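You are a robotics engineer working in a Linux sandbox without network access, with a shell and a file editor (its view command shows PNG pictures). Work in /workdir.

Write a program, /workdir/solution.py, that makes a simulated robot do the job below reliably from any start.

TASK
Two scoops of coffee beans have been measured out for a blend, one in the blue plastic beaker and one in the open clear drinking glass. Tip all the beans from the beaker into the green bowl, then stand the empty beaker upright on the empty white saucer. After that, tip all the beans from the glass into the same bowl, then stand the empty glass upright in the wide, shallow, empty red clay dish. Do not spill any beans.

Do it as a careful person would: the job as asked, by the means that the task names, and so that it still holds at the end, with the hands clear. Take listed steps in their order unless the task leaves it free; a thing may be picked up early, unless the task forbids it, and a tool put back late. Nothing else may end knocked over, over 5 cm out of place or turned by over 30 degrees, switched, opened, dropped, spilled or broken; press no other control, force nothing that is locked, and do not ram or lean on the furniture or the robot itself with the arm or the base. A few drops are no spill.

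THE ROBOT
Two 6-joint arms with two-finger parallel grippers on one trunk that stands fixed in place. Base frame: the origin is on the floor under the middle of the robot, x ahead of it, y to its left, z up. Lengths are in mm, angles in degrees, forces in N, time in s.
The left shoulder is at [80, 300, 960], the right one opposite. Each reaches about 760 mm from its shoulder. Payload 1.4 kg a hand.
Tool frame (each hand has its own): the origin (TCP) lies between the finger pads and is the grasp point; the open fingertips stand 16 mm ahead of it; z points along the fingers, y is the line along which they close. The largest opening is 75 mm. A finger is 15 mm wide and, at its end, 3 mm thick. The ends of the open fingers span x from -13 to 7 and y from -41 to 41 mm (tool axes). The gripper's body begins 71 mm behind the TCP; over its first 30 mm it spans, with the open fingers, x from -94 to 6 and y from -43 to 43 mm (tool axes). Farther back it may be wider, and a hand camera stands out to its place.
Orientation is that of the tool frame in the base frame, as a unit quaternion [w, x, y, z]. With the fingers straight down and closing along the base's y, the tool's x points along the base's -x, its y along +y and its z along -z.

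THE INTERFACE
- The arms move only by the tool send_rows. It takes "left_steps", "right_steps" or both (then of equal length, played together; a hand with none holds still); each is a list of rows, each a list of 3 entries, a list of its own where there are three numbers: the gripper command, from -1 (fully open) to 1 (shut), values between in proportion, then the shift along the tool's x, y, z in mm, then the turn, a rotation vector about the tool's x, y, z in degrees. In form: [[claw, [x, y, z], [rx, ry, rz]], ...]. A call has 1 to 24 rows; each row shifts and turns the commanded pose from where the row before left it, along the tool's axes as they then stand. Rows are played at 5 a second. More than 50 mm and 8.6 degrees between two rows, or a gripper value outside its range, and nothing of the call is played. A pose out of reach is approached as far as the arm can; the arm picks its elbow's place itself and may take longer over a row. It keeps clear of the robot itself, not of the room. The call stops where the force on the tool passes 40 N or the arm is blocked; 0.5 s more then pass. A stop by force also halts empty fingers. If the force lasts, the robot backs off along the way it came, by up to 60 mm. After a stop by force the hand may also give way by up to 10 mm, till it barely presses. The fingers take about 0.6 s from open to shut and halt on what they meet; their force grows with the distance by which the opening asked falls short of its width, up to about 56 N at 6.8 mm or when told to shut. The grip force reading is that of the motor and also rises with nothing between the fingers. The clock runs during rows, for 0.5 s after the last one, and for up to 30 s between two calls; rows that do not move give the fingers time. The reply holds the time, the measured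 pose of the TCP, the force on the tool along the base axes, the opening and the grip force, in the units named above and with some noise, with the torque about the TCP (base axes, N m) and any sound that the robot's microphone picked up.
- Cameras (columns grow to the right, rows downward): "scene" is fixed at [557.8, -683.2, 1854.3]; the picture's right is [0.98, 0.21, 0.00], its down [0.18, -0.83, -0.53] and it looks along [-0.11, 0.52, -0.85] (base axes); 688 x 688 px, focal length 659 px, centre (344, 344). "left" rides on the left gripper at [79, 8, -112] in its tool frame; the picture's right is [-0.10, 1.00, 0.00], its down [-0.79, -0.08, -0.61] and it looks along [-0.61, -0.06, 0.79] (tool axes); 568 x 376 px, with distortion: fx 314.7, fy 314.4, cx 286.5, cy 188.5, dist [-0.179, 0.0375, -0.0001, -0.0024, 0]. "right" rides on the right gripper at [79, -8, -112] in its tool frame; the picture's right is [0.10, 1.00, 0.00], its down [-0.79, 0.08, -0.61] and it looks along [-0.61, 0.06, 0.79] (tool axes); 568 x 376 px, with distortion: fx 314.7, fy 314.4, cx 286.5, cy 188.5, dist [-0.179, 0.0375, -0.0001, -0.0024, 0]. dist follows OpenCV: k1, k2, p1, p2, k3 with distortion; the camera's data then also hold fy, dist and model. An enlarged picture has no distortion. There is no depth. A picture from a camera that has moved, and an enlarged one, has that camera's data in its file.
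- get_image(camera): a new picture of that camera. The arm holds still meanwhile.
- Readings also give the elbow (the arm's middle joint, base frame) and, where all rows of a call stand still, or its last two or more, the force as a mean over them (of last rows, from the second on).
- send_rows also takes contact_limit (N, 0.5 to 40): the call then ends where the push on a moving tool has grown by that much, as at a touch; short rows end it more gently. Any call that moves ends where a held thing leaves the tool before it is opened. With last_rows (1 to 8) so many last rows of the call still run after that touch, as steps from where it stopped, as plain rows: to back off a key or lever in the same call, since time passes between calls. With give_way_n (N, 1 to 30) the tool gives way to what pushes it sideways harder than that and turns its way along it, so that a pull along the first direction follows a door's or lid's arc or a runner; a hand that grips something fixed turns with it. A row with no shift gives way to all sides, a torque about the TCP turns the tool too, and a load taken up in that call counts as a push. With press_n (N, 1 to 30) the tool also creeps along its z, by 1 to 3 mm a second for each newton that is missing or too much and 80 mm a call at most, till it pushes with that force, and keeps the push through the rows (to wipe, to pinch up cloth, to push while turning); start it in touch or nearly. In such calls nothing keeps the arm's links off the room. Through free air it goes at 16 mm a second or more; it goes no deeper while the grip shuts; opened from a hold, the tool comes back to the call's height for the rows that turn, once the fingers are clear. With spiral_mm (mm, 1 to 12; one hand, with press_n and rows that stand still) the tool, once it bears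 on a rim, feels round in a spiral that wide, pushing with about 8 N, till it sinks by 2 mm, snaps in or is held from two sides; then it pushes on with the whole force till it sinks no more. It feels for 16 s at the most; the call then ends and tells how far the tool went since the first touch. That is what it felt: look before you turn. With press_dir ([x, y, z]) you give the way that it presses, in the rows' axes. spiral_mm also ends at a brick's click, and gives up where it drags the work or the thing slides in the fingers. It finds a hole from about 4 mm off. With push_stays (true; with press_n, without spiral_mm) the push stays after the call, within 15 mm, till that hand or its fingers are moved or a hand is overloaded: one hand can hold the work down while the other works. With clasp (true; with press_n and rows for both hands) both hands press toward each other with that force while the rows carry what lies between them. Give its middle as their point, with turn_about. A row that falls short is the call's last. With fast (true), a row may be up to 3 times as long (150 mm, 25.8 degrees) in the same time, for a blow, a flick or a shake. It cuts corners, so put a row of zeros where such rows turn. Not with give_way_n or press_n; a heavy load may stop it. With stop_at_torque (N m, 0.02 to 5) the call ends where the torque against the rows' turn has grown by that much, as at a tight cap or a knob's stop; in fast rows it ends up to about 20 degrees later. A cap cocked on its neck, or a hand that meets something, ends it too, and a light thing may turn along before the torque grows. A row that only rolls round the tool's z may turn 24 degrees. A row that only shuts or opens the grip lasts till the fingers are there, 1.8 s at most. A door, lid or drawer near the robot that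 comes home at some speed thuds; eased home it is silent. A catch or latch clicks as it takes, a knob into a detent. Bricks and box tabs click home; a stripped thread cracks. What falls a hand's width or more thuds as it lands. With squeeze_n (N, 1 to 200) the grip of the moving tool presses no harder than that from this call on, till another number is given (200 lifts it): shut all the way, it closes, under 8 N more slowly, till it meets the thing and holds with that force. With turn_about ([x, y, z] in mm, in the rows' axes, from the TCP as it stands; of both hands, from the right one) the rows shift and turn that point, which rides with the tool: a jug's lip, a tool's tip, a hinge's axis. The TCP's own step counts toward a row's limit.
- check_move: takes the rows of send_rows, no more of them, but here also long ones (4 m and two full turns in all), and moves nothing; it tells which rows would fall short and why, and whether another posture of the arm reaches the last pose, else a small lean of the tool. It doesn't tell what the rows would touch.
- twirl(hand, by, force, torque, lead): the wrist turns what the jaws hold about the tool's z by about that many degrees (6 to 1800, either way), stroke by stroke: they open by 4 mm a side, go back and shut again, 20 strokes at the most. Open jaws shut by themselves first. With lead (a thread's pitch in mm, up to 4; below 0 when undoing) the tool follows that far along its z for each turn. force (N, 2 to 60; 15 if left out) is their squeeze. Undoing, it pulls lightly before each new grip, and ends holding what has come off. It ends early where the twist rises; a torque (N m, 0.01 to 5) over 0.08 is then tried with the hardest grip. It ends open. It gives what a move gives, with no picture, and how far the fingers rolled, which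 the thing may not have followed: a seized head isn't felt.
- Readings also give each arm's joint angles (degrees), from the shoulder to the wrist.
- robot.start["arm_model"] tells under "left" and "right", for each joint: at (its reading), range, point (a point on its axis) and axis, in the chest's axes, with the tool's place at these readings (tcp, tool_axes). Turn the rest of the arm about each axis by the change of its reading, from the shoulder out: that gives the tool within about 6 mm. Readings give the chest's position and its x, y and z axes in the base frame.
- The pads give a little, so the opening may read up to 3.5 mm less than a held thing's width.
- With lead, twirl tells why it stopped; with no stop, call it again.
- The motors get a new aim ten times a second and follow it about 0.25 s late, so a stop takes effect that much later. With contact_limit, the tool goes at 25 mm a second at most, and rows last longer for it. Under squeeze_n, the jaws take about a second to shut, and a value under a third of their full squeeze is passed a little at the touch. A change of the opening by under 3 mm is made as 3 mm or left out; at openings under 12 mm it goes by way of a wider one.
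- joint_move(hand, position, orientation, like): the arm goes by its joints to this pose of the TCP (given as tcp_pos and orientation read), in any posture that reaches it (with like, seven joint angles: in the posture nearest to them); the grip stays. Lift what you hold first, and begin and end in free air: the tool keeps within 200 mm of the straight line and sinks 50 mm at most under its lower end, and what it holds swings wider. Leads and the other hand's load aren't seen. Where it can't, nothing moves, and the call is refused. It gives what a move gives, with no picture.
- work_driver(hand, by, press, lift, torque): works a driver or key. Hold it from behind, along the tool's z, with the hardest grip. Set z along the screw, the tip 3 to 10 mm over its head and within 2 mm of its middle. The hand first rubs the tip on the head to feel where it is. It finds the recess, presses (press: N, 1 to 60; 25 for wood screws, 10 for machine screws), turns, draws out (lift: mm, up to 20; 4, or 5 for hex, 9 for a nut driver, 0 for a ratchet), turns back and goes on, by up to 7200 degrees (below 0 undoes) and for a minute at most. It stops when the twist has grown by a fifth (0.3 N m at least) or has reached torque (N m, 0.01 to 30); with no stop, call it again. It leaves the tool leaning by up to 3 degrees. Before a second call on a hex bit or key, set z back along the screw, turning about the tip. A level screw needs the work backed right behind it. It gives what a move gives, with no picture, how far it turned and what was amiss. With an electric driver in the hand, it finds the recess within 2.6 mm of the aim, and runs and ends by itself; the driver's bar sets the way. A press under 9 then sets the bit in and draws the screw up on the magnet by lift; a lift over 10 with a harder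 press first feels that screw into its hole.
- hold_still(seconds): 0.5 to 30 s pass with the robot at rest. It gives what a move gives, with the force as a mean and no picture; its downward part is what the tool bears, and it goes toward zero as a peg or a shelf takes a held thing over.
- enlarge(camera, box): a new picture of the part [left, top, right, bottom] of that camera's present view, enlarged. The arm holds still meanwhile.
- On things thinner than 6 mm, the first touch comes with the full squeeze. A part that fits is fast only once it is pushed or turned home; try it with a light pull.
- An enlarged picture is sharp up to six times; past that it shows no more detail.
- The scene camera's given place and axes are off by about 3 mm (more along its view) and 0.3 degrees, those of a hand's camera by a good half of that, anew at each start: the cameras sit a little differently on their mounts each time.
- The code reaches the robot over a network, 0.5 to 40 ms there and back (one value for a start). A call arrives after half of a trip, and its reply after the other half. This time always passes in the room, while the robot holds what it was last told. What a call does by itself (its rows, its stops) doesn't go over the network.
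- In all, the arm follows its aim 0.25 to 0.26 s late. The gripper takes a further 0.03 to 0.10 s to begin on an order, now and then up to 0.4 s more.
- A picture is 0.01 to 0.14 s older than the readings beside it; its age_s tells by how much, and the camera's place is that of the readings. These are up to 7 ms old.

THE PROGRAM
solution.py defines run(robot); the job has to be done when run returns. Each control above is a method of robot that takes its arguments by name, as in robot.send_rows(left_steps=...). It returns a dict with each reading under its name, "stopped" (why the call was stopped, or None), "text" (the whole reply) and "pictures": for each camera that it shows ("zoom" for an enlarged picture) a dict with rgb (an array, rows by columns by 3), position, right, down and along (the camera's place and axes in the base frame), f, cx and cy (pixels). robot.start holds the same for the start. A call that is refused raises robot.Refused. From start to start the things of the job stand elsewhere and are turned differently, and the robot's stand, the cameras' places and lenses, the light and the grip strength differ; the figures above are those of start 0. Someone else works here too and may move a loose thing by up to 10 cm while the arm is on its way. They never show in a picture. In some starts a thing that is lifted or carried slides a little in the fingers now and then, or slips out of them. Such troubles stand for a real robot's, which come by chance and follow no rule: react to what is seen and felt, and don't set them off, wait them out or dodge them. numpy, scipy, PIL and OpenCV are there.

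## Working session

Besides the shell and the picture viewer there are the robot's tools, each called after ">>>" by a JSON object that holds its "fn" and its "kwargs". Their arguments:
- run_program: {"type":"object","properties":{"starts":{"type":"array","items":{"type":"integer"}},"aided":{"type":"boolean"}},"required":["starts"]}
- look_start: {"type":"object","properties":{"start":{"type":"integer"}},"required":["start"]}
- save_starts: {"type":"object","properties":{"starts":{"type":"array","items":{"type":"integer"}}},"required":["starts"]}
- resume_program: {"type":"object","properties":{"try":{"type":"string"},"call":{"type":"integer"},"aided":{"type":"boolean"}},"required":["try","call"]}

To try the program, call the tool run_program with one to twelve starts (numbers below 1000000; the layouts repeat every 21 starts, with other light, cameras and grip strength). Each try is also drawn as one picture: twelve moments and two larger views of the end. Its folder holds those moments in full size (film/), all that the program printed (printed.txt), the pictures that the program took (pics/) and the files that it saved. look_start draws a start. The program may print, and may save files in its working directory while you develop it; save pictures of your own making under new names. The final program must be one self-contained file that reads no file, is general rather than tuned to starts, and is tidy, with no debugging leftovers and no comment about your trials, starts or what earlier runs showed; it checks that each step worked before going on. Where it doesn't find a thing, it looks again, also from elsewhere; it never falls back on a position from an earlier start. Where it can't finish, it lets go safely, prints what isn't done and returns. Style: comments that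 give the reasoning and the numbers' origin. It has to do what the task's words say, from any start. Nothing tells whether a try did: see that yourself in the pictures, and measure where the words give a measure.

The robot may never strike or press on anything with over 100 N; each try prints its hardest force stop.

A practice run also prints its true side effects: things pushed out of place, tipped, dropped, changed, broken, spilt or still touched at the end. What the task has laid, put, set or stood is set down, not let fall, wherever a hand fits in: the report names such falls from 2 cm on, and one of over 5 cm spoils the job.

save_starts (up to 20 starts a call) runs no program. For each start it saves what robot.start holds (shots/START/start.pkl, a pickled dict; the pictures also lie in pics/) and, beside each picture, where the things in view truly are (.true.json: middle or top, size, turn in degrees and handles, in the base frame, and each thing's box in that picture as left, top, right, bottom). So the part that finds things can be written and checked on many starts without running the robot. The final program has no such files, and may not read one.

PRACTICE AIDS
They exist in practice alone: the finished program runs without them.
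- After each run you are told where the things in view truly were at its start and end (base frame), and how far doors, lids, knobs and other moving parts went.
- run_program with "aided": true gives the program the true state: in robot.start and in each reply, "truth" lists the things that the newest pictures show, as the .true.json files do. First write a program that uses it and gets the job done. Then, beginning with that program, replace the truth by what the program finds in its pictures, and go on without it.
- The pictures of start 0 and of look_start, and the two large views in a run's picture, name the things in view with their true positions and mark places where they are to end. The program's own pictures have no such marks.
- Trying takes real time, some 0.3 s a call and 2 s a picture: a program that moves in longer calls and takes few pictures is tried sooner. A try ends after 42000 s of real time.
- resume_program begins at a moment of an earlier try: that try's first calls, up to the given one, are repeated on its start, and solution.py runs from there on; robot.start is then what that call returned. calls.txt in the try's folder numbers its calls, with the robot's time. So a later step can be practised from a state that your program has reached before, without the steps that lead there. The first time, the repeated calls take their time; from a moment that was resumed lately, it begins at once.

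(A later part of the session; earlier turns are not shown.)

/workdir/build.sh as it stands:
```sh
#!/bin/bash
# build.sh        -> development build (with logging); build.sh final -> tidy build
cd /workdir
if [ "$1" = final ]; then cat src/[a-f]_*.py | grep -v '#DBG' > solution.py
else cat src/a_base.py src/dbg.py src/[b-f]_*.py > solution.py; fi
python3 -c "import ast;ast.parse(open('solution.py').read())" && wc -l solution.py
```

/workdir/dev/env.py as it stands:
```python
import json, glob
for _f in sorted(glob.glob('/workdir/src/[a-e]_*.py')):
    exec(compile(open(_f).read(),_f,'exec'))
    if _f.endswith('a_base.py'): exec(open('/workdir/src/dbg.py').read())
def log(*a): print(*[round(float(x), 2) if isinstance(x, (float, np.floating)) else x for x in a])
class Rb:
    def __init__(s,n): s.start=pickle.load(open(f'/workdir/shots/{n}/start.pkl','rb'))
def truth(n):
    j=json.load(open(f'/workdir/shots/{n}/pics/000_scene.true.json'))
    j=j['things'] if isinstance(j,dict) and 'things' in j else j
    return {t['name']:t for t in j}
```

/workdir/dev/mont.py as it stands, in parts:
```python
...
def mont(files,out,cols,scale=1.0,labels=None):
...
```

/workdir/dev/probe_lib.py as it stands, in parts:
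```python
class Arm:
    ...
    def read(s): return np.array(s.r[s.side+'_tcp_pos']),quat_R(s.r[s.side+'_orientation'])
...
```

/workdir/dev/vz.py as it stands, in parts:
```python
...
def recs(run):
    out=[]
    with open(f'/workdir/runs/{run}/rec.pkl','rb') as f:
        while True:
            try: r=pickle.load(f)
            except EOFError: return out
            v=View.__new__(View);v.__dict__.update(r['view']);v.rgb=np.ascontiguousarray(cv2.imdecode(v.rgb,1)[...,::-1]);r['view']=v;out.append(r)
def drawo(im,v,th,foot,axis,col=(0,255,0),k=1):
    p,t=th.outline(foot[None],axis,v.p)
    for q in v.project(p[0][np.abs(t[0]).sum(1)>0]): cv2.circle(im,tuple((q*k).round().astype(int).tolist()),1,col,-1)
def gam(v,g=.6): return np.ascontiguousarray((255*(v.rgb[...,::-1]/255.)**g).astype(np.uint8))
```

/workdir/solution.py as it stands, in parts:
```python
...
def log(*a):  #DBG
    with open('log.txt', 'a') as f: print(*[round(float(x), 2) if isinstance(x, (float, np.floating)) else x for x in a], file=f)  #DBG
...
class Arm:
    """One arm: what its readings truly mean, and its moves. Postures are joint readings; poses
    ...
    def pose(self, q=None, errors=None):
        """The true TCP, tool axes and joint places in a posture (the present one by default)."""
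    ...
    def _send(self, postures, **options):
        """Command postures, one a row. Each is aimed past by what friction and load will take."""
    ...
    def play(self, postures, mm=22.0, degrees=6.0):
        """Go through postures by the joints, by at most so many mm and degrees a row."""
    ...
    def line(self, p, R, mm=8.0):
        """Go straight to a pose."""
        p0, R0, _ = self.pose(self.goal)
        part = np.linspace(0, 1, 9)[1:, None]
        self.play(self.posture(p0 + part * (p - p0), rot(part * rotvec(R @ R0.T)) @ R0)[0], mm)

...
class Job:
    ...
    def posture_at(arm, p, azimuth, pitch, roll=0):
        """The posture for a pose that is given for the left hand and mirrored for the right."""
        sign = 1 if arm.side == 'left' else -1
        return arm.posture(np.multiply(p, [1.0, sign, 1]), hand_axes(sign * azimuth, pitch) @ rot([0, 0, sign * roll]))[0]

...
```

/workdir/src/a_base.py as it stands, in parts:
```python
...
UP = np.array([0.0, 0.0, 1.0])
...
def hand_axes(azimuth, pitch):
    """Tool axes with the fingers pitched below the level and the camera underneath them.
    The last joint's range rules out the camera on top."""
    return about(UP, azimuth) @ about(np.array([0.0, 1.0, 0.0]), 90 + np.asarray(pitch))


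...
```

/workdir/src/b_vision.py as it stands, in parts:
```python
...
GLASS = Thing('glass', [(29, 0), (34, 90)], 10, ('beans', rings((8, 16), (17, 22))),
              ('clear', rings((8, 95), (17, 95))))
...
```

```bash
cd /workdir && ls runs runs/007_start19 && cat runs/007_start19/printed.txt; grep -v '^    ' runs/007_start19/log.txt | cut -c1-260 | sed -n '1,400p' | grep -v -e '  check' -e '  search' | tail -75; cat dev/mont.py
```

```text
runs:
003_start0
004_start0
004_start24
004_start9
005_start36
006_start1
006_start11
006_start13
006_start14
006_start19
006_start2
006_start22
006_start3
006_start4
006_start5
006_start6
006_start8
007_start19
007_start4

runs/007_start19:
calls.txt
film
film.png
log.txt
pics
printed.txt
rec.pkl
solution.py
Looking again: the bowl has been moved.
Looking again: the bowl has been moved.
the hand has no room for the glass at [ 642. -344.]
  sight left [ 23.6   2.6  98.4   9.3 100.  -84.6] innov [5.4 0.4 1.2] [ 0.7 -0.1 -0.3] sd [0.3 0.3 0.4 0.1 0.  0. ]
  sight left [  8.1  -7.7 108.5  10.3 109.2  89.2] innov [-0.3 -2.3 -0.8] [0.4 0.2 0. ] sd [0.7 0.6 0.7 0.1 0.1 0.1]
  reach [521.5  74.  900. ] cost 1.5 turn 0.0 pitch 24.0 height 62.0
  sight left [ 27.4   0.3 130.7 -17.1  92.6  -1.6] innov [ 0.7 -4.8  3.2] [1.1 0.4 0.6] sd [0.6 1.5 1.8 0.4 0.6 0.5]
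  sight left [ 27.2   8.7 123.  -17.9  92.5  -1.7] innov [0.3 1.2 0.1] [ 0.1  0.  -0.8] sd [0.5 0.9 1.3 0.3 0.5 0.4]
  sight left [ 27.3  14.7 116.7 -17.7  92.5  -1.6] innov [ 0.1  0.  -1. ] [ 0.1 -0.3  0.1] sd [0.3 0.5 0.7 0.2 0.3 0.2]
STATE in (array([14.2,  0.8, 10.9]), 0, [520.0, 75.0, 945.0], [900.0, 990.0]) believed None 0.0 bowl [[647.0, -65.0, 938.0], 83.0]
  sight left [ 27.4  10.9 117.2 -17.8  92.7  -1.4] FAILED
  hold beaker [54.3  0.  28.1] 23.88 rating 0.81 was [56.3  0.  28.6] 23.88
STATE lifted (array([14.7,  0. , 10.4]), 3, [517.0, 75.0, 974.0], [927.0, 1021.0]) believed [13.1  0.   9.9] 3.38 bowl [[647.0, -65.0, 938.0], 83.0]
  pour 86.76 to 120 step 12.0 turn 25,40,50,40,35 spout 75,65,55,55,55 pull 10,10,10,20,20 rise 58,22,33,43,50 slack 9,8,6,5,2
  sight left [34.3 53.4 48.  11.  92.3 70. ] innov [ 1.2 -1.2 -1.1] [0.2 0.  0.1] sd [0.2 0.2 0.5 0.1 0.1 0. ]
  hold beaker [54.8  0.  28.6] 23.88 rating 0.77 was [54.3  0.  28.1] 23.88
STATE tilt (array([16.2,  5.5, 13. ]), 74, [615.0, -130.0, 1009.0], [955.0, 1064.0]) believed [13.6  0.  10.4] 75.05 bowl [[647.0, -65.0, 938.0], 83.0]
STATE tilt (array([14.8,  4.3, 12.9]), 84, [617.0, -126.0, 1019.0], [970.0, 1068.0]) believed [13.6  0.  10.4] 84.84 bowl [[647.0, -65.0, 938.0], 83.0]
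STATE tilt (array([11.3,  3.1, 12.3]), 94, [620.0, -120.0, 1033.0], [985.0, 1080.0]) believed [13.6  0.  10.4] 95.02 bowl [[647.0, -65.0, 938.0], 83.0]
STATE tilt (array([12.9,  3.9, 12.2]), 104, [620.0, -115.0, 1046.0], [992.0, 1099.0]) believed [13.6  0.  10.4] 105.1 bowl [[647.0, -65.0, 938.0], 83.0]
STATE tilt (array([11.9,  5.3, 13.1]), 109, [617.0, -109.0, 1057.0], [1001.0, 1113.0]) believed [13.6  0.  10.4] 110.06 bowl [[647.0, -65.0, 938.0], 83.0]
STATE tilt (array([11. ,  5.2, 13.4]), 114, [607.0, -99.0, 1057.0], [998.0, 1115.0]) believed [13.6  0.  10.4] 115.32 bowl [[647.0, -65.0, 938.0], 83.0]
STATE tilt (array([10.4,  5.8, 13.2]), 119, [605.0, -92.0, 1071.0], [1010.0, 1132.0]) believed [13.6  0.  10.4] 120.12 bowl [[647.0, -65.0, 938.0], 83.0]
STATE shaken (array([10.1,  5. , 12.6]), 119, [605.0, -93.0, 1067.0], [1007.0, 1128.0]) believed [13.6  0.  10.4] 120.32 bowl [[647.0, -65.0, 938.0], 83.0]
  sight left [ 22.8  60.9  39.2  11.6  45.5 115.7] innov [ 1.9 -0.1 -4.9] [ 0.1  0.5 -0.1] sd [0.5 0.3 0.5 0.1 0.1 0. ]
show [ 53.3  22.1  73.   49.1 146.8 110.2]
  reach [594.5 335.5 905. ] cost 0.0 turn 0.0 pitch 23.88 height 61.68
SETBACK the bowl has been moved
PLACES {'saucer': [594.5, 335.5, 900.0], 'dish': [642.5, -343.5, 900.0], 'glass': [513.5, -176.5, 900.0], 'bowl': [653.0, -70.0, 900.0]}
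  reach [594.5 335.5 905. ] cost 0.0 turn 0.0 pitch 23.88 height 61.68
  sight left [ -2.5  12.1 110.7 -15.3  92.7  -1.3] FAILED
  hold beaker [53.   0.  29.1] 24.38 rating 0.8 was [54.8  0.  28.6] 23.88
  sight left [ -2.4  17.  110.7 -15.6  92.9  -1.4] FAILED
  hold beaker [52.7  0.5 29.4] 26.88 rating 0.8 was [53.   0.  29.1] 24.38
STATE hover (array([14. ,  0.2,  8.6]), 4, [592.0, 336.0, 964.0], [916.0, 1011.0]) believed [12.6  0.   9. ] 4.64 bowl [[652.0, -70.0, 938.0], 84.0]
STATE down (array([13.7, -0.9,  9.1]), 3, [594.0, 336.0, 951.0], [904.0, 998.0]) believed [12.6  0.   9. ] 3.44 bowl [[652.0, -70.0, 938.0], 84.0]
PLACES {'saucer': [594.5, 335.5, 900.0], 'dish': [642.5, -343.5, 900.0], 'glass': [513.5, -176.5, 900.0], 'bowl': [653.0, -70.0, 900.0], 'beaker': [594.5, 335.5, 905.0]}
PLACES {'saucer': [594.5, 335.5, 900.0], 'dish': [642.5, -343.5, 900.0], 'glass': [513.5, -176.5, 900.0], 'bowl': [653.0, -70.0, 900.0], 'beaker': [594.5, 335.5, 905.0]}
  sight right [ 7.5  3.2 80.3 60.9 89.5 -0.7] innov [-2.9 -2.   2.7] [-1.8 -4.1  1.4] sd [0.2 0.3 0.3 0.  0.  0. ]
  sight right [ 21.3   3.7  98.   11.5  95.1 -80.2] innov [ 0.8 -1.8 -2.3] [ 0.2 -0.   0.1] sd [0.8 0.5 0.6 0.1 0.1 0.1]
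  sight right [  6.2  -5.7 107.3  12.4 104.2  92.8] innov [ 0.3  4.1 -0.2] [-0.3 -0.4  0. ] sd [0.3 0.3 0.4 0.1 0.  0. ]
  reach [ 513.5 -176.5  900. ] cost 1.5 turn 0.0 pitch 24.0 height 62.0
  sight right [ 14.5  -7.6 138.3 -13.6  88.5   1.9] FAILED
  sight right [ 14.4   1.5 131.3 -15.7  88.9   2.1] FAILED
  sight right [ 14.4   7.6 125.6 -16.7  88.5   2.2] innov [-0.8  0.   0.1] [-0.1  0.1  0.4] sd [0.3 0.6 0.7 0.2 0.3 0.3]
STATE in (array([15.4, -0.4, 12.6]), 0, [511.0, -174.0, 945.0], [900.0, 990.0]) believed None 0.0 bowl [[652.0, -70.0, 938.0], 84.0]
  sight right [ 14.4   3.9 125.8 -16.4  88.5   2.2] innov [-0.7  0.8 -1.3] [-0.1 -0.1  0.1] sd [1.  1.2 1.4 0.3 0.3 0.4]
  hold glass [55.6  0.5 30.6] 23.59 rating 0.71 was [56.6 -0.  30.6] 23.59
STATE lifted (array([16.5, -0.2, 12.6]), 3, [509.0, -174.0, 971.0], [924.0, 1018.0]) believed [14.4  0.  12.6] 3.18 bowl [[652.0, -70.0, 938.0], 84.0]
  pour 53.05 to 130 step 13.0 turn 40,55,70,60,40 spout 60,50,40,40,45 pull 10,10,0,10,20 rise 58,16,17,27,50 slack 9,8,7,7,3
  sight right [ 17.5  45.8  50.4  32.7  84.1 -76.4] innov [ 0.9  2.2 -1.3] [-0.1  0.3  0. ] sd [0.5 0.2 0.8 0.1 0.1 0. ]
  hold glass [54.9  0.5 32.1] 24.09 rating 0.63 was [55.6  0.  30.6] 23.59
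STATE tilt (array([16.9,  0.1, 13.9]), 75, [685.0, -133.0, 1017.0], [960.0, 1074.0]) believed [13.8  0.  13.7] 74.66 bowl [[652.0, -70.0, 938.0], 84.0]
STATE tilt (array([14.2, -0.5, 14.3]), 84, [683.0, -127.0, 1020.0], [968.0, 1071.0]) believed [13.8  0.  13.7] 84.71 bowl [[652.0, -70.0, 938.0], 84.0]
STATE tilt (array([13.9,  1.4, 20.9]), 89, [698.0, -113.0, 1017.0], [969.0, 1066.0]) believed [13.8  0.  13.7] 94.47 bowl [[652.0, -70.0, 938.0], 84.0]
STATE tilt (array([12.3,  0.8, 21. ]), 97, [693.0, -108.0, 1029.0], [977.0, 1082.0]) believed [13.8  0.  13.7] 104.7 bowl [[652.0, -70.0, 938.0], 84.0]
STATE tilt (array([12.4,  1.2, 21.7]), 102, [688.0, -110.0, 1040.0], [984.0, 1096.0]) believed [13.8  0.  13.7] 109.8 bowl [[652.0, -70.0, 938.0], 84.0]
STATE tilt (array([12.2,  1.1, 22.4]), 107, [672.0, -113.0, 1038.0], [980.0, 1096.0]) believed [13.8  0.  13.7] 114.6 bowl [[652.0, -70.0, 938.0], 84.0]
STATE tilt (array([12.2,  0.8, 22.3]), 113, [676.0, -108.0, 1069.0], [1008.0, 1130.0]) believed [13.8  0.  13.7] 119.72 bowl [[652.0, -70.0, 938.0], 84.0]
STATE tilt (array([10.7,  0.5, 21.6]), 118, [661.0, -109.0, 1072.0], [1009.0, 1135.0]) believed [13.8  0.  13.7] 124.84 bowl [[652.0, -70.0, 938.0], 84.0]
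STATE tilt (array([10.6, -0.6, 21.3]), 123, [648.0, -110.0, 1071.0], [1006.0, 1135.0]) believed [13.8  0.  13.7] 129.94 bowl [[652.0, -70.0, 938.0], 84.0]
STATE shaken (array([10.5,  0. , 21.5]), 123, [648.0, -110.0, 1066.0], [1002.0, 1130.0]) believed [13.8  0.  13.7] 130.21 bowl [[652.0, -70.0, 938.0], 84.0]
  sight right [  34.2   57.    46.    23.5  152.3 -114.8] innov [ 2.   3.  -0.7] [-0.9  0.2 -0.1] sd [0.2 0.2 0.3 0.  0.  0. ]
show [ 17.3  39.4  46.5  45.5  84.4 -73.4]
  reach [ 642.5 -343.5  904. ] cost 0.0 turn 0.0 pitch 24.09 height 63.19
SETBACK the bowl has been moved
PLACES {'saucer': [594.5, 335.5, 900.0], 'dish': [642.5, -343.5, 900.0], 'beaker': [594.5, 335.5, 905.0], 'bowl': [649.5, -63.5, 900.0]}
  reach [ 642.5 -343.5  904. ] cost 0.0 turn 0.0 pitch 24.09 height 63.19
  sight right [-4.6 24.4 93.9 -6.4 88.9  2.1] FAILED
  hold glass [41.6  1.5 43. ] 22.59 rating 0.61 was [54.9  0.  32.1] 24.09
  reach [ 642.5 -343.5  904. ] cost 10.5 turn 0.0 pitch 25.59 height 56.09
  sight right [-4.5 22.5 97.2 -6.4 88.8  2.4] FAILED
  hold glass [41.3 -1.5 42.7] 23.59 rating 0.6 was [41.6  0.  43. ] 22.59
  sight right [-4.7 26.6 97.4 -6.3 88.7  2.4] innov [-0.5 -0.7  0.8] [0.1 0.1 0.3] sd [0.7 0.9 0.8 0.3 0.3 0.3]
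  hold glass [31.3  0.5 28.5] 18.09 rating 0.59 was [41.3 -0.  42.7] 23.59
  reach [ 642.5 -343.5  904. ] cost inf turn -70.0 pitch 18.09 height 38.62
errors [-1.   0.4 -0.2 -0.  -3.1  1.7 -1.3  3.4 -0.1  0.2 -0.5  0.6  0.6  1.2  0.4 -0.1 -0.1 -0.1 -0. ]
errors [  0.3   0.5   0.2  -3.5   1.1  -2.1 -12.    0.3   3.3  -0.3  -0.5   0.4   0.3   1.7   0.7  -2.2  -0.2  -0.   -0. ]
import sys,cv2,numpy as np
def mont(files,out,cols,scale=1.0,labels=None):
    ims=[]
    for i,f in enumerate(files):
        im=cv2.imread(f) if isinstance(f,str) else f.copy()
        if scale!=1: im=cv2.resize(im,None,fx=scale,fy=scale,interpolation=cv2.INTER_AREA)
        lab=labels[i] if labels else (f[-28:] if isinstance(f,str) else str(i))
        cv2.putText(im,lab,(4,14),0,0.5,(0,0,0),3);cv2.putText(im,lab,(4,14),0,0.5,(0,255,255),1)
        ims.append(im)
    h=max(i.shape[0] for i in ims);w=max(i.shape[1] for i in ims)
    rows=-(-len(ims)//cols)
    M=np.zeros((rows*h,cols*w,3),np.uint8)
    for i,im in enumerate(ims): M[i//cols*h:i//cols*h+im.shape[0],i%cols*w:i%cols*w+im.shape[1]]=im
    cv2.imwrite(out,M)
if __name__=='__main__':
    mont(sys.argv[4:],sys.argv[1],int(sys.argv[2]),float(sys.argv[3]))
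```

```bash
cd /workdir && cat runs/007_start4/printed.txt; grep -e STATE -e hold -e SETBACK -e pour runs/007_start4/log.txt | cut -c1-230 | sed -n '17,60p'; echo; awk '/STATE in/{n++} n==2' runs/007_start19/log.txt | grep '^    r' | sed -e 's/ q \[[^]]*\]//' -e 's/droop \[[^]]*\]//' | cut -c1-170 | head -60
```

```text
Looking again: the bowl has been moved.
Looking again: the beaker did not land where it should.
Looking again: the bowl has been moved.
Looking again: the glass keeps sliding.
the hand has no room for the glass at [ 617. -268.]
  hold beaker [51.5  0.5 29.5] 25.4 rating 0.8 was [51.5  0.  29.5] 25.4
STATE hover (array([13.9, -2. ,  7.8]), 2, [596.0, 348.0, 968.0], [922.0, 1014.0]) believed [10.9  0.  10.2] 2.24 bowl [[631.0, 20.0, 938.0], 84.0]
SETBACK the beaker did not land where it should
  hold beaker [51.5  0.5 29. ] 25.4 rating 0.8 was [51.5  0.  29.5] 25.4
  hold beaker [50.8  0.5 29.5] 25.9 rating 0.81 was [51.5  0.  29. ] 25.4
STATE hover (array([13.7, -0.5,  7.5]), 1, [594.0, 349.0, 964.0], [918.0, 1010.0]) believed [10.3  0.   9.8] 2.24 bowl [[631.0, 20.0, 938.0], 84.0]
STATE down (array([13.7, -0.8,  8.3]), 0, [597.0, 349.0, 950.0], [905.0, 996.0]) believed [10.3  0.   9.8] 1.04 bowl [[631.0, 20.0, 938.0], 84.0]
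STATE in (array([15.4,  0.4, 12.1]), 0, [545.0, -120.0, 945.0], [900.0, 990.0]) believed None 0.0 bowl [[631.0, 20.0, 938.0], 84.0]
  hold glass [53.6 -0.5 28.9] 23.89 rating 0.7 was [56.1  0.  30.4] 23.89
STATE lifted (array([16. , -0.9, 11.2]), 4, [545.0, -120.0, 976.0], [928.0, 1024.0]) believed [12.4  0.  10.6] 3.67 bowl [[631.0, 20.0, 938.0], 84.0]
  pour 64.68 to 125 step 14.0 turn 35,50,50,45,35 spout 65,55,50,50,50 pull 0,0,0,0,20 rise 58,19,28,41,50 slack 7,6,6,6,3
  hold glass [54.1  0.  29.9] 23.89 rating 0.63 was [53.6 -0.  28.9] 23.89
STATE tilt (array([13.9,  2.4, 12.1]), 75, [684.0, -34.0, 1017.0], [968.0, 1067.0]) believed [12.9  0.  11.6] 75.14 bowl [[631.0, 20.0, 938.0], 84.0]
STATE tilt (array([13.5,  1.7, 12.4]), 85, [682.0, -29.0, 1016.0], [975.0, 1056.0]) believed [12.9  0.  11.6] 85.34 bowl [[631.0, 20.0, 938.0], 84.0]
STATE tilt (array([12. ,  1. , 11.5]), 95, [677.0, -24.0, 1022.0], [984.0, 1059.0]) believed [12.9  0.  11.6] 95.28 bowl [[631.0, 20.0, 938.0], 84.0]
STATE tilt (array([10.9,  1.5, 12.5]), 105, [669.0, -22.0, 1042.0], [998.0, 1087.0]) believed [12.9  0.  11.6] 105.09 bowl [[630.0, 19.0, 938.0], 82.0]
STATE tilt (array([ 9.9,  1.3, 12.5]), 110, [656.0, -24.0, 1044.0], [996.0, 1093.0]) believed [12.9  0.  11.6] 110.02 bowl [[630.0, 19.0, 938.0], 82.0]
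STATE tilt (array([ 8.1,  0.8, 15.1]), 112, [662.0, -16.0, 1060.0], [1012.0, 1108.0]) believed [12.9  0.  11.6] 115.06 bowl [[630.0, 19.0, 938.0], 82.0]
STATE tilt (array([ 7.2,  0.6, 14.2]), 117, [648.0, -19.0, 1066.0], [1015.0, 1116.0]) believed [12.9  0.  11.6] 120.24 bowl [[630.0, 19.0, 938.0], 82.0]
STATE tilt (array([ 7.1,  0.9, 14.2]), 122, [634.0, -22.0, 1073.0], [1021.0, 1125.0]) believed [12.9  0.  11.6] 125.13 bowl [[631.0, 19.0, 938.0], 82.0]
STATE shaken (array([ 8.2, -0. , 14.1]), 122, [634.0, -21.0, 1071.0], [1019.0, 1123.0]) believed [12.9  0.  11.6] 125.41 bowl [[632.0, 18.0, 938.0], 82.0]
SETBACK the bowl has been moved
  hold glass [46.  -1.  37.5] 28.39 rating 0.7 was [54.1  0.  29.9] 23.89
  hold glass [50.2 -1.  39.4] 25.89 rating 0.72 was [46.  -0.  37.5] 28.39
  hold glass [46.  -1.  35.7] 26.89 rating 0.7 was [50.2 -0.  39.4] 25.89
  hold glass [49.1 -1.  42.9] 28.39 rating 0.66 was [46.  -0.  35.7] 26.89
  hold glass [49.5 -1.  39.9] 27.89 rating 0.74 was [49.1 -0.  42.9] 28.39
  hold glass [38.1  0.  32.6] 29.89 rating 0.66 was [49.5 -0.  39.9] 27.89
  hold glass [39.1 -0.5 30.5] 28.89 rating 0.61 was [38.1  0.  32.6] 29.89
  hold glass [31.5 -1.  12.7] 20.89 rating 0.67 was [39.1 -0.  30.5] 28.89
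SETBACK the glass keeps sliding

    r t 191.1 n 3 at [ 508.1 -177.   964.2] miss [0.2 0.6 2. ] [ 0.  -0.2  0.1 -0.3 -0.1 -0.2]  F [-3.6, -1.6, -0.5] op 66.5  
    r t 193.0 n 7 at [ 503.4 -179.5  979.3] miss [ -3.5  -1.7 -12.7] [-0.2  0.8  0.1  1.7 -0.2 -0.1]  F [2.3, 1.2, -3.3] op 66.2  
    r t 193.7 n 1 at [ 503.6 -176.9  988.1] miss [-3.3  0.9 -3.9] [ 0.2 -0.1  0.2  1.   0.1 -0.1]  F [5.9, 0.5, -1.3] op 66.2  
    r t 194.9 n 1 at [ 505.7 -178.   991. ] miss [-1.1 -0.2 -1. ] [-0.1 -0.1  0.3  0.  -0.2 -0.1]  F [2.6, 1.6, -2.4] op 66.2  
    r t 195.7 n 1 at [ 505.7 -178.   991. ] miss [-1.1 -0.2 -1. ] [-0.1 -0.1  0.3  0.  -0.2 -0.1]  F [2.0, 1.7, -3.4] op 66.2  
    r t 203.0 n 20 at [ 634.6 -147.4 1094.7] miss [-1.6 -1.1  0.4] [-0.1 -0.6  0.8 -0.4  0.   0.7]  F [-0.4, -0.8, -1.4] op 66.2  
    r t 203.7 n 1 at [ 635.9 -146.9 1094.1] miss [-0.2 -0.6 -0.1] [-0.2  0.2 -0.6  0.6 -0.5 -0. ]  F [-11.9, -2.6, -6.8] op 66.2  
    r t 207.1 n 12 at [ 676.3 -127.4 1027.6] miss [ 0.6 -0.7 -2.8] [-0.2  0.4 -0.5  0.5 -0.4  0.2]  F [-14.9, -5.6, -7.1] op 66.2  
    r t 207.8 n 1 at [ 676.2 -127.1 1028.7] miss [ 0.5 -0.5 -1.7] [-0.1  0.   0.3 -0.3 -0.1 -0. ]  F [13.9, 3.4, 1.7] op 66.2  
    r t 208.5 n 1 at [ 675.7 -127.6 1025.9] miss [ 0.  -1.  -4.4] [-0.1  0.2  0.2  0.1 -0.  -0. ]  F [-3.1, -1.7, -4.6] op 66.2  
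    r t 209.2 n 1 at [ 676.  -127.8 1029.5] miss [ 0.3 -1.2 -0.8] [-0.1 -0.1  0.3 -0.2  0.1 -0. ]  F [6.3, 1.9, -1.0] op 66.2  
    r t 213.3 n 10 at [ 673.6 -122.4 1033.2] miss [ 1.  -0.1  6. ] [-0.1 -0.2 -0.4 -0.1 -0.3  0. ]  F [-11.4, -4.6, -4.6] op 66.2  
    r t 214.0 n 1 at [ 672.3 -122.6 1025.9] miss [-0.3 -0.3 -1.4] [-0.  -0.   0.3 -0.1 -0.   0. ]  F [-4.3, -1.7, -2.1] op 66.2  
    r t 216.6 n 10 at [ 669. -115. 1027.] miss [-0.5  2.7  0.2] [ 0.2 -0.   0.1 -0.2 -0.1  0.2]  F [-10.8, -5.6, -6.0] op 66.2  
    r t 217.3 n 1 at [ 670.  -118.2 1026. ] miss [ 0.4 -0.6 -0.8] [-0.1 -0.   0.3 -0.3 -0.1 -0.1]  F [-2.3, -0.9, -0.8] op 66.2  
    r t 220.1 n 11 at [ 677.6 -106.7 1027.2] miss [-1.1 -0.4  0.4] [-0.  -0.5  0.7 -0.2 -0.2  0.1]  F [-2.9, -1.9, -2.0] op 66.2  
    r t 220.8 n 1 at [ 679.6 -104.6 1025.8] miss [ 1.   1.8 -1. ] [ 0.1  0.5 -0.8  0.3 -0.2  0.1]  F [-8.4, -4.0, -5.0] op 66.2  
    r t 223.3 n 10 at [ 675.3  -98.4 1037.8] miss [1.3 2.1 1.8] [ 0.1  0.1 -0.2 -0.7 -0.3  0.1]  F [-5.9, -3.4, -3.4] op 66.2  
    r t 224.1 n 1 at [ 674.6  -99.5 1035. ] miss [ 0.6  1.  -1. ] [ 0.1  0.5 -0.8  0.4  0.  -0.1]  F [-8.7, -4.7, -3.9] op 66.2  
    r t 226.0 n 7 at [ 669.7  -98.1 1044.1] miss [ 0.8  0.9 -0.2] [-0.1  0.  -0.1 -0.1 -0.5 -0.2]  F [4.3, 1.8, 0.1] op 66.2  
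    r t 226.8 n 1 at [ 669.9  -99.  1044.5] miss [1.1 0.1 0.3] [-0.1  0.1 -0.2 -0.2 -0.1 -0.2]  F [-10.4, -5.4, -3.6] op 66.2  
    r t 228.8 n 7 at [ 656.1  -99.  1046.8] miss [ 1.3  1.6 -2. ] [ 0.1  0.6 -0.8  0.2 -0.1  0. ]  F [3.8, 2.2, -0.8] op 66.2  
    r t 229.5 n 1 at [ 654.5  -99.9 1041.1] miss [-0.3  0.6 -7.7] [ 0.1  0.3  0.6 -0.1 -0.1  0. ]  F [-1.6, -1.7, -2.7] op 66.2  
    r t 231.5 n 7 at [ 658.7  -95.6 1069. ] miss [-1.  -1.   4.1] [-0.  -0.4 -0.1  0.2  0.2  0.1]  F [-4.7, -3.0, -1.8] op 66.2  
    r t 232.2 n 1 at [ 659.   -94.1 1068.8] miss [-0.6  0.5  3.8] [ 0.1 -0.4  0.3 -0.8  0.2  0. ]  F [-2.8, -1.3, -0.6] op 66.2  
    r t 234.2 n 7 at [ 646.4  -94.4 1071.1] miss [-0.1  0.5  1.5] [ 0.  -0.3  0.6 -1.  -0.1 -0.1]  F [-2.2, 0.5, -0.1] op 66.2  
    r t 234.9 n 1 at [ 646.   -95.  1070.5] miss [-0.6 -0.1  1. ] [ 0.  -0.1  0.2 -0.3  0.2 -0.1]  F [-5.0, -5.2, -3.0] op 66.2  
    r t 236.8 n 7 at [ 634.6  -95.3 1075. ] miss [ 0.4 -0.5  3.4] [-0.1  0.1 -0.8  0.2  0.   0.3]  F [-4.9, -4.5, -2.5] op 66.2  
    r t 237.5 n 1 at [ 634.1  -95.7 1067.2] miss [-0.  -0.8 -4.4] [-0.1  0.   0.9 -0.6  0.1 -0.1]  F [1.5, 1.1, -0.3] op 66.2  
    r t 240.9 n 14 at [ 634.2  -95.4 1062.7] miss [ 0.1 -0.6 -8.9] [-0.1 -0.1  1.9 -1.1 -0.1 -0.5]  F [0.2, -0.1, -1.6] op 66.2  
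    r t 246.8 n 23 at [ 647.6 -148.8 1029.9] miss [ 1.4 -5.3 -9.4] [ 0.   0.1  1.5 -1.   1.8 -0.6]  F [8.2, 1.6, 1.4] op 66.2  
    r t 248.9 n 8 at [ 638.9 -143.4 1082.3] miss [ 0.2 -1.9 -5.4] [ 0.1  0.9 -0.9  1.1  1.   0.1]  F [3.0, 0.8, -0.1] op 66.2  
    r t 249.7 n 1 at [ 638.9 -141.3 1077.7] miss [  0.2   0.2 -10. ] [ 0.1  0.6  0.6  0.   0.3 -0.1]  F [6.0, 0.0, -1.9] op 66.2  
    r t 250.4 n 1 at [ 638.9 -140.9 1084.4] miss [ 0.2  0.6 -3.3] [0.1 0.3 0.1 0.  0.2 0. ]  F [-6.3, -2.3, -6.1] op 66.2  
    r t 251.1 n 1 at [ 637.4 -141.6 1091.3] miss [-1.2 -0.1  3.5] [ 0.1 -0.6  0.6 -0.4  0.3  0. ]  F [-1.5, -0.7, -3.3] op 66.2  
    r t 255.3 n 18 at [ 613.3 -340.8 1109.4] miss [-3.   0.1 -0.9] [ 0.1 -0.5  0.4  0.7  0.4 -0.6]  F [8.3, 0.3, 1.4] op 66.2  
    r t 261.1 n 24 at [ 173.7 -466.7 1097.9] miss [-4.8  0.9  4. ] [-0.1 -1.5  0.1  0.   1.   0. ]  F [4.0, 1.8, 1.4] op 66.2  
    r t 261.9 n 1 at [ 168.5 -464.4 1096.9] miss [-4.1  0.1  3.6] [-0.6 -1.2  0.1 -0.1  0.1 -0.7]  F [4.2, 2.6, 3.1] op 66.2  
    r t 268.0 n 24 at [ 605.5 -349.2 1110. ] miss [-7.3 -2.8  1. ] [-0.4 -1.4  1.1  0.9 -0.3 -0.5]  F [-7.2, 0.3, -4.0] op 64.6  
    r t 268.8 n 1 at [ 609.7 -341.6 1110.8] miss [-6.6 -0.7  0.4] [-0.1 -1.3  1.1  0.8  0.1 -0.6]  F [-5.0, 0.3, -2.9] op 64.6  
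    r t 271.9 n 11 at [ 630.7 -341.9 1027.1] miss [-1.9  0.6  5.1] [ 0.1 -0.8  0.2  0.3  0.2 -0.7]  F [-0.3, 0.3, 0.4] op 64.6  
    r t 272.6 n 1 at [ 632.2 -342.7 1019.9] miss [-0.4 -0.2 -2.2] [ 0.   0.1 -0.   0.3  0.2 -0.2]  F [0.5, -0.1, -0.2] op 64.6  
    r t 275.6 n 8 at [ 602.7 -341.6 1103.1] miss [ 0.2 -1.7 -5.1] [-0.1  0.3  0.3 -0.1  0.4 -0. ]  F [4.8, -0.5, 0.3] op 64.6  
    r t 278.9 n 12 at [ 616.3 -343.7 1013.6] miss [-3.  -2.1 -1.4] [-0.2 -0.4  0.4  0.5  0.3 -0. ]  F [-0.5, 0.8, -1.1] op 64.6  
    r t 279.6 n 1 at [ 618.5 -340.2 1011.8] miss [-0.8  1.4 -3.1] [0.1 0.1 0.1 0.3 0.1 0.1]  F [-7.5, 0.4, -3.2] op 64.6  
    r t 280.3 n 1 at [ 618.7 -342.7 1012.6] miss [-0.7 -1.2 -2.3] [-0.2  0.1  0.   0.3 -0.1 -0. ]  F [-4.6, 1.0, -2.5] op 64.6  
    r t 281.0 n 1 at [ 619.7 -340.3 1012.3] miss [ 0.4  1.3 -2.7] [ 0.1  0.3 -0.2  0.3  0.1  0.1]  F [-5.5, 0.4, -1.8] op 64.6  
    r t 283.6 n 7 at [ 624.3 -340.5  977.5] miss [2.7 1.4 3.4] [ 0.1  0.1 -0.3 -0.6 -0.  -0. ]  F [-2.4, 0.3, -0.8] op 64.6  
    r t 284.3 n 1 at [ 621.1 -343.   971.4] miss [-0.5 -1.1 -2.7] [-0.2  0.2  0.1 -0.  -0.1  0.1]  F [1.2, 0.9, 0.9] op 64.6  
    r t 285.0 n 1 at [ 620.9 -340.3  970.6] miss [-0.7  1.6 -3.5] [ 0.1  0.2  0.2 -0.  -0.   0.1]  F [-3.7, -0.3, 0.1] op 64.6  
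    r t 285.7 n 1 at [ 620.6 -342.2  970.7] miss [-1.  -0.3 -3.3] [-0.1  0.2  0.   0.4 -0.   0.1]  F [-5.0, 1.0, -2.3] op 64.6  
```

```bash
cd /workdir && cat > dev/t30.py <<'E'
exec(open('dev/env.py').read());exec(open('dev/vz.py').read())
ims=[];labs=[]
for run in '007_start4','007_start19':
    R=recs(run)
    idx=[i for i,r in enumerate(R) if r['tag']=='hand' and r['held'] and r['held'][0]=='glass']
    print(run,idx,[R[i]['opening'] for i in idx])
    h=R[idx[1]]['held']
    for i in idx[:1]+idx[2:4]:
        r=R[i];v=r['view'];p,Rm,_=r['pose'];im=cv2.resize(gam(v,.7),None,fx=2,fy=2,interpolation=cv2.INTER_CUBIC)
        drawo(im,v,GLASS,p+Rm@h[1],Rm@(UP@hand_axes(0,h[2])),k=2)
        ims.append(im[150:700,300:850]);labs.append(f'{run} {i}')
mont(ims,'pics/t30.png',3,labels=labs)
E
python3 dev/t30.py
```

```text
007_start4 [27, 29, 39, 40, 41, 42, 43, 44, 45, 46] [65.8, 65.5, 64.5, 64.2, 64.2, 64.2, 64.2, 64.2, 63.7, 63.7]
007_start19 [24, 26, 38, 39, 40] [66.2, 66.2, 64.6, 64.6, 64.6]
```

View /workdir/pics/t30.png

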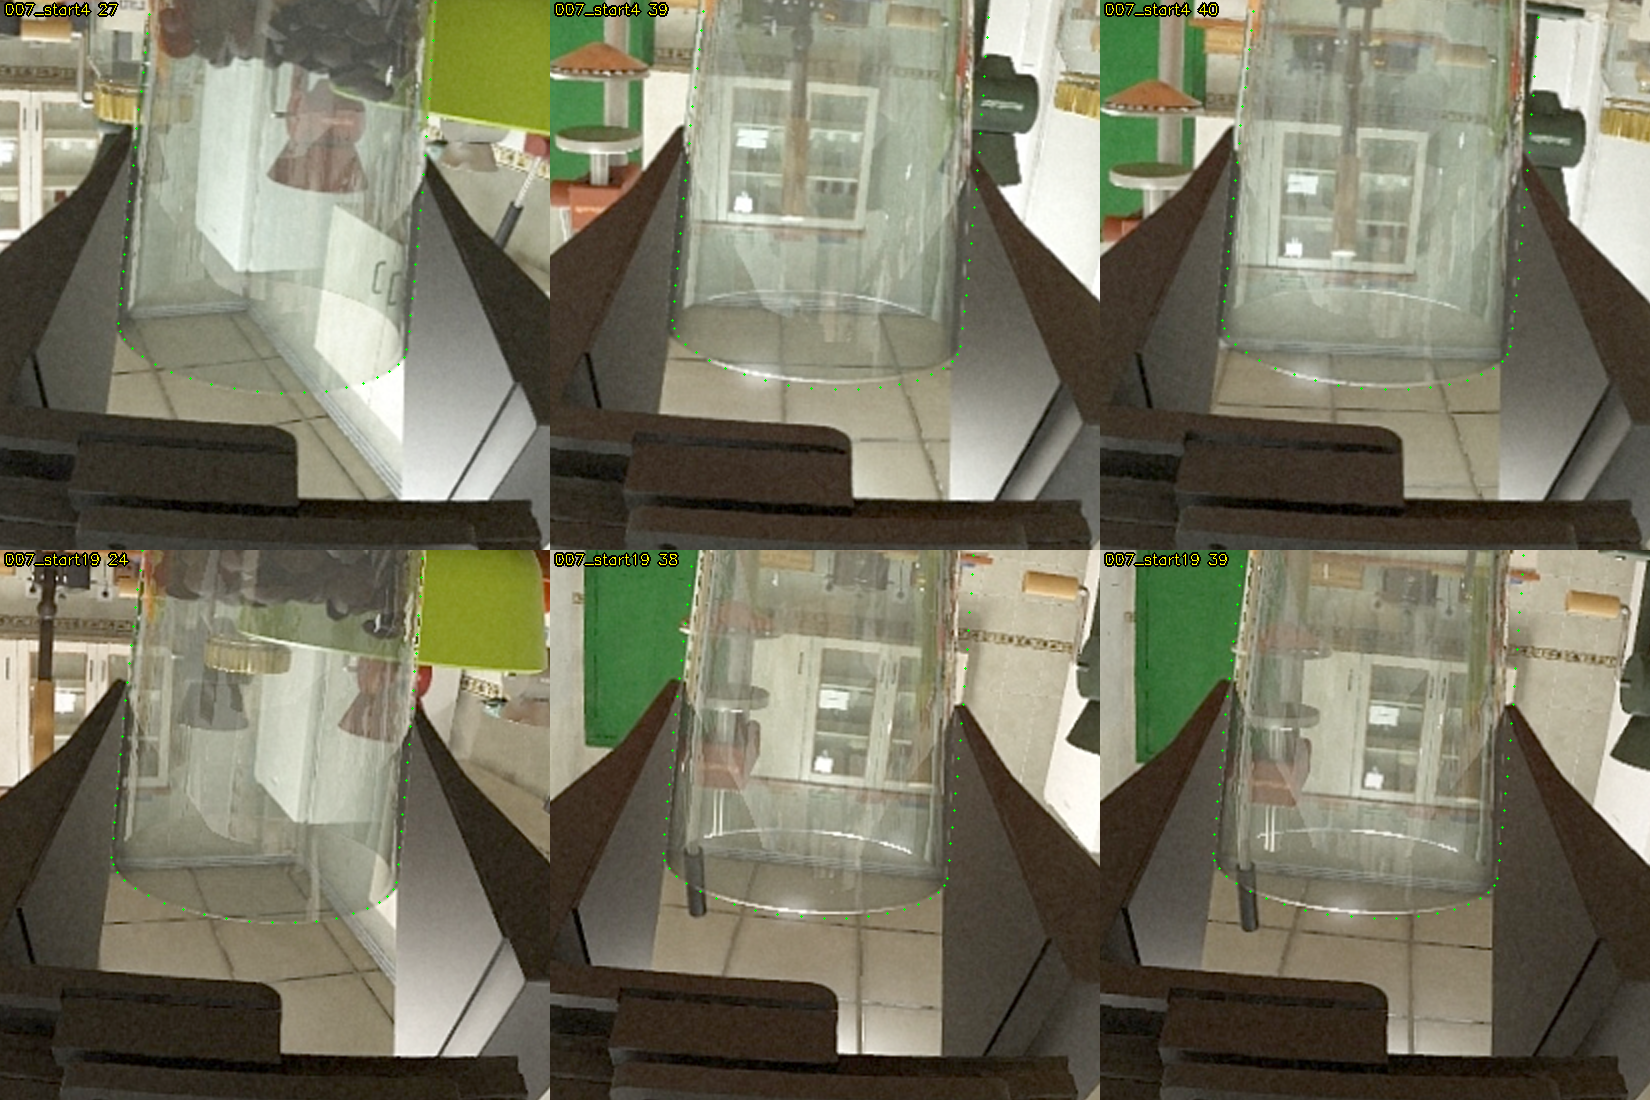

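```bash
cd /workdir && for r in 003_start0 004_start0 004_start9 004_start24 005_start36; do echo == $r; grep -n -i -e 'squeeze' runs/$r/solution.py | cut -c1-200; ls runs/$r; cat runs/$r/printed.txt runs/$r/log.txt 2>/dev/null | grep -o -i -E 'op(en(ing)?)? [0-9.]+' | uniq -c | tr '\n' ';' | cut -c1-400; echo; done; grep -o 'op [0-9.]*' runs/007_start19/log.txt | uniq -c | tr '\n' ';'; echo; grep -o 'op [0-9.]*' runs/007_start4/log.txt | uniq -c | tr '\n' ';'
```

```text
== 003_start0
calls.txt
film
film.png
g0.pkl
g1.pkl
g2.pkl
l0.pkl
l1.pkl
pics
printed.txt
r0.pkl
r1.pkl
s1.pkl
solution.py
z0.pkl
z1.pkl
z2.pkl
z3.pkl
z4.pkl
     14 op 75.0;

== 004_start0
calls.txt
data.pkl
film
film.png
pics
printed.txt
solution.py

== 004_start9
calls.txt
data.pkl
film
film.png
pics
printed.txt
solution.py

== 004_start24
calls.txt
data.pkl
film
film.png
pics
printed.txt
solution.py

== 005_start36
458:        A.grip(SHUT,3,squeeze_n=25);look('shut');state('shut')
calls.txt
film
film.png
log.txt
pics
printed.txt
rec.pkl
solution.py
     14 op 75.0;      4 op 60.3;     21 op 60.1;     17 op 75.0;      4 op 63.4;     21 op 63.3;      4 op 75.0;

      1 op ;      1 op 74.9;      1 op ;      1 op 74.9;      1 op ;      1 op 74.9;      1 op ;      1 op 74.9;      1 op ;      1 op 74.9;      1 op ;      1 op 74.9;      1 op ;      1 op 74.9;      1 op ;      1 op 74.9;      1 op ;      1 op 74.9;      1 op ;      1 op 74.9;      1 op ;      1 op 74.9;      1 op ;      1 op 74.9;      1 op ;      1 op 74.9;      1 op ;      1 op 74.9;      1 op ;      1 op 74.9;      1 op ;      1 op 74.9;      1 op ;      1 op 61.7;      1 op ;      1 op 61.7;      1 op ;      1 op 61.7;      1 op ;      1 op 61.7;      1 op ;      1 op 61.7;      1 op ;      1 op 61.4;      1 op ;      1 op 61.4;      1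 op ;      1 op 61.4;      1 op ;      1 op 61.7;      1 op ;      1 op 61.7;      1 op ;      1 op 61.7;      1 op ;      1 op 61.4;      1 op ;      1 op 61.7;      1 op ;      1 op 61.4;      1 op ;      1 op 61.2;      1 op ;      1 op 61.2;      1 op ;      1 op 61.2;      1 op ;      1 op 61.2;      1 op ;      1 op 61.2;      1 op ;      1 op 61.2;      1 op ;      1 op 61.2;      1 op ;      1 op 61.2;      1 op ;      1 op 61.2;      1 op ;      1 op 61.2;      1 op ;      1 op 61.2;      1 op ;      1 op 61.2;      1 op ;      1 op 61.2;      1 op ;      1 op 61.2;      1 op ;      1 op 61.2;      1 op ;      1 op 61.2;      1 op ;      1 op 61.2;      1 op ;      1 op 61.2;      1 op ;      1 op 61.2;      1 op ;      1 op 61.2;      1 op ;      1 op 61.2;      1 op ;      1 op 61.2;      1 op ;      1 op 61.2;      1 op ;      1 op 60.2;      1 op ;      1 op 60.2;      1 op ;      1 op 60.2;      1 op ;      1 op 60.2;      1 op ;      1 op 60.2;      1 op ;      1 op 60.2;      1 op ;      1 op 60.2;      1 op ;      1 op 60.2;      1 op ;      1 op 60.2;      1 op ;      1 op 74.9;      1 op ;      1 op 74.9;      1 op ;      1 op 74.9;      1 op ;      1 op 74.9;      1 op ;      1 op 74.9;      1 op ;      1 op 74.9;      1 op ;      1 op 74.9;      1 op ;      1 op 74.9;      1 op ;      1 op 74.9;      1 op ;      1 op 74.9;      1 op ;      1 op 74.9;      1 op ;      1 op 74.9;      1 op ;      1 op 74.9;      1 op ;      1 op 74.9;      1 op ;      1 op 74.9;      1 op ;      1 op 74.9;      1 op ;      1 op 66.5;      1 op ;      1 op 66.2;      1 op ;      1 op 66.2;      1 op ;      1 op 66.2;      1 op ;      1 op 66.2;      1 op ;      1 op 66.2;      1 op ;      1 op 66.2;      1 op ;      1 op 66.2;      1 op ;      1 op 66.2;      1 op ;      1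 op 66.2;      1 op ;      1 op 66.2;      1 op ;      1 op 66.2;      1 op ;      1 op 66.2;      1 op ;      1 op 66.2;      1 op ;      1 op 66.2;      1 op ;      1 op 66.2;      1 op ;      1 op 66.2;      1 op ;      1 op 66.2;      1 op ;      1 op 66.2;      1 op ;      1 op 66.2;      1 op ;      1 op 66.2;      1 op ;      1 op 66.2;      1 op ;      1 op 66.2;      1 op ;      1 op 66.2;      1 op ;      1 op 66.2;      1 op ;      1 op 66.2;      1 op ;      1 op 66.2;      1 op ;      1 op 66.2;      1 op ;      1 op 66.2;      1 op ;      1 op 66.2;      1 op ;      1 op 66.2;      1 op ;      1 op 66.2;      1 op ;      1 op 66.2;      1 op ;      1 op 66.2;      1 op ;      1 op 66.2;      1 op ;      1 op 66.2;      1 op ;      1 op 66.2;      1 op ;      1 op 66.2;      1 op ;      1 op 64.6;      1 op ;      1 op 64.6;      1 op ;      1 op 64.6;      1 op ;      1 op 64.6;      1 op ;      1 op 64.6;      1 op ;      1 op 64.6;      1 op ;      1 op 64.6;      1 op ;      1 op 64.6;      1 op ;      1 op 64.6;      1 op ;      1 op 64.6;      1 op ;      1 op 64.6;      1 op ;      1 op 64.6;      1 op ;      1 op 64.6;
      1 op ;      1 op 74.9;      1 op ;      1 op 74.9;      1 op ;      1 op 74.9;      1 op ;      1 op 74.9;      1 op ;      1 op 74.9;      1 op ;      1 op 74.9;      1 op ;      1 op 74.9;      1 op ;      1 op 74.9;      1 op ;      1 op 74.9;      1 op ;      1 op 74.9;      1 op ;      1 op 74.9;      1 op ;      1 op 74.9;      1 op ;      1 op 74.9;      1 op ;      1 op 74.9;      1 op ;      1 op 74.9;      1 op ;      1 op 74.9;      1 op ;      1 op 74.9;      1 op ;      1 op 74.9;      1 op ;      1 op 74.9;      1 op ;      1 op 74.9;      1 op ;      1 op 61.6;      1 op ;      1 op 61.6;      1 op ;      1 op 61.6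;      1 op ;      1 op 61.6;      1 op ;      1 op 61.6;      1 op ;      1 op 61.1;      1 op ;      1 op 61.1;      1 op ;      1 op 61.1;      1 op ;      1 op 61.1;      1 op ;      1 op 61.1;      1 op ;      1 op 61.1;      1 op ;      1 op 61.1;      1 op ;      1 op 61.1;      1 op ;      1 op 61.1;      1 op ;      1 op 61.1;      1 op ;      1 op 61.1;      1 op ;      1 op 61.1;      1 op ;      1 op 61.1;      1 op ;      1 op 61.1;      1 op ;      1 op 61.1;      1 op ;      1 op 61.1;      1 op ;      1 op 61.1;      1 op ;      1 op 60.8;      1 op ;      1 op 60.8;      1 op ;      1 op 60.8;      1 op ;      1 op 60.8;      1 op ;      1 op 60.8;      1 op ;      1 op 60.8;      1 op ;      1 op 60.8;      1 op ;      1 op 60.8;      1 op ;      1 op 60.8;      1 op ;      1 op 60.8;      1 op ;      1 op 60.8;      1 op ;      1 op 60.8;      1 op ;      1 op 60.8;      1 op ;      1 op 60.8;      1 op ;      1 op 60.8;      1 op ;      1 op 60.8;      1 op ;      1 op 60.8;      1 op ;      1 op 60.8;      1 op ;      1 op 60.8;      1 op ;      1 op 60.8;      1 op ;      1 op 60.8;      1 op ;      1 op 60.8;      1 op ;      1 op 60.8;      1 op ;      1 op 60.8;      1 op ;      1 op 60.8;      1 op ;      1 op 60.8;      1 op ;      1 op 60.8;      1 op ;      1 op 60.8;      1 op ;      1 op 60.8;      1 op ;      1 op 60.8;      1 op ;      1 op 60.8;      1 op ;      1 op 60.8;      1 op ;      1 op 60.8;      1 op ;      1 op 74.9;      1 op ;      1 op 74.9;      1 op ;      1 op 74.9;      1 op ;      1 op 74.9;      1 op ;      1 op 74.9;      1 op ;      1 op 74.9;      1 op ;      1 op 74.9;      1 op ;      1 op 74.9;      1 op ;      1 op 74.9;      1 op ;      1 op 74.9;      1 op ;      1 op 74.9;      1 op ;      1 op 74.9;      1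 op ;      1 op 74.9;      1 op ;      1 op 74.9;      1 op ;      1 op 74.9;      1 op ;      1 op 74.9;      1 op ;      1 op 74.9;      1 op ;      1 op 74.9;      1 op ;      1 op 74.9;      1 op ;      1 op 65.8;      1 op ;      1 op 65.8;      1 op ;      1 op 65.8;      1 op ;      1 op 65.8;      1 op ;      1 op 65.8;      1 op ;      1 op 65.5;      1 op ;      1 op 65.5;      1 op ;      1 op 65.5;      1 op ;      1 op 65.5;      1 op ;      1 op 65.5;      1 op ;      1 op 65.5;      1 op ;      1 op 65.5;      1 op ;      1 op 65.5;      1 op ;      1 op 65.5;      1 op ;      1 op 65.5;      1 op ;      1 op 65.5;      1 op ;      1 op 65.5;      1 op ;      1 op 65.5;      1 op ;      1 op 65.5;      1 op ;      1 op 65.5;      1 op ;      1 op 65.5;      1 op ;      1 op 65.5;      1 op ;      1 op 65.5;      1 op ;      1 op 65.5;      1 op ;      1 op 65.5;      1 op ;      1 op 65.5;      1 op ;      1 op 65.5;      1 op ;      1 op 65.5;      1 op ;      1 op 65.5;      1 op ;      1 op 65.5;      1 op ;      1 op 65.5;      1 op ;      1 op 65.5;      1 op ;      1 op 64.5;      1 op ;      1 op 64.5;      1 op ;      1 op 64.5;      1 op ;      1 op 64.5;      1 op ;      1 op 64.5;      1 op ;      1 op 64.5;      1 op ;      1 op 64.2;      1 op ;      1 op 64.2;      1 op ;      1 op 64.2;      1 op ;      1 op 64.2;      1 op ;      1 op 64.2;      1 op ;      1 op 64.2;      1 op ;      1 op 64.2;      1 op ;      1 op 64.2;      1 op ;      1 op 64.2;      1 op ;      1 op 64.2;      1 op ;      1 op 64.2;      1 op ;      1 op 64.2;      1 op ;      1 op 64.2;      1 op ;      1 op 64.2;      1 op ;      1 op 64.2;      1 op ;      1 op 64.2;      1 op ;      1 op 64.2;      1 op ;      1 op 64.2;      1 op ;      1 op 64.2;      1 op ;      1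 op 64.2;      1 op ;      1 op 64.2;      1 op ;      1 op 64.2;      1 op ;      1 op 63.7;      1 op ;      1 op 63.7;      1 op ;      1 op 63.7;      1 op ;      1 op 63.7;      1 op ;      1 op 63.7;      1 op ;      1 op 63.7;      1 op ;      1 op 63.7;      1 op ;      1 op 63.7;      1 op ;      1 op 63.7;      1 op ;      1 op 62.9;      1 op ;      1 op 62.9;
```

```bash
cd /workdir && ./build.sh && cat >> solution.py <<'E'

def run(robot):
    np.set_printoptions(precision=2)
    job = Job(robot); arm = job.arms['right']
    p, R, _ = arm.pose()
    arm.line(p + [-40, 0, 80], R, mm=20)
    arm.play([job.posture_at(arm, [290, 300, 1040], 0, 45)])
    for q0 in (np.array([17.5, 30, 50.4, 32.7, 84.1, -76.4]), np.array([-4.6, 10, 95, -6.4, 88.9, 2.1])):
        Arm.FRICTION = np.zeros(6)
        arm.play([q0])
        def go(d, n=1):
            a = arm.goal; b = q0 + d
            arm._send(list(np.linspace(a, b, n + 1)[1:]))
            return arm.q - q0
        for j in 2, 1, 3:
            seq = np.r_[np.arange(0.25, 2.1, .25), np.arange(1.75, -1.1, -.25), 0]
            out = np.array([go(np.eye(6)[j] * s) for s in seq])
            log('RES joint', j, 'cmd', seq); 
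            for k in 1, 2, 3: log('RES   q', k, out[:, k])
            for n in 1, 4:
                seq = np.array([1, 2, 3, 2, 1, 0, 1.3, 0, 1.3, 0])
                out = np.array([go(np.eye(6)[j] * s, n) for s in seq])
                log('RES  n', n, seq, out[:, j])
E
```

```text
1099 solution.py
```

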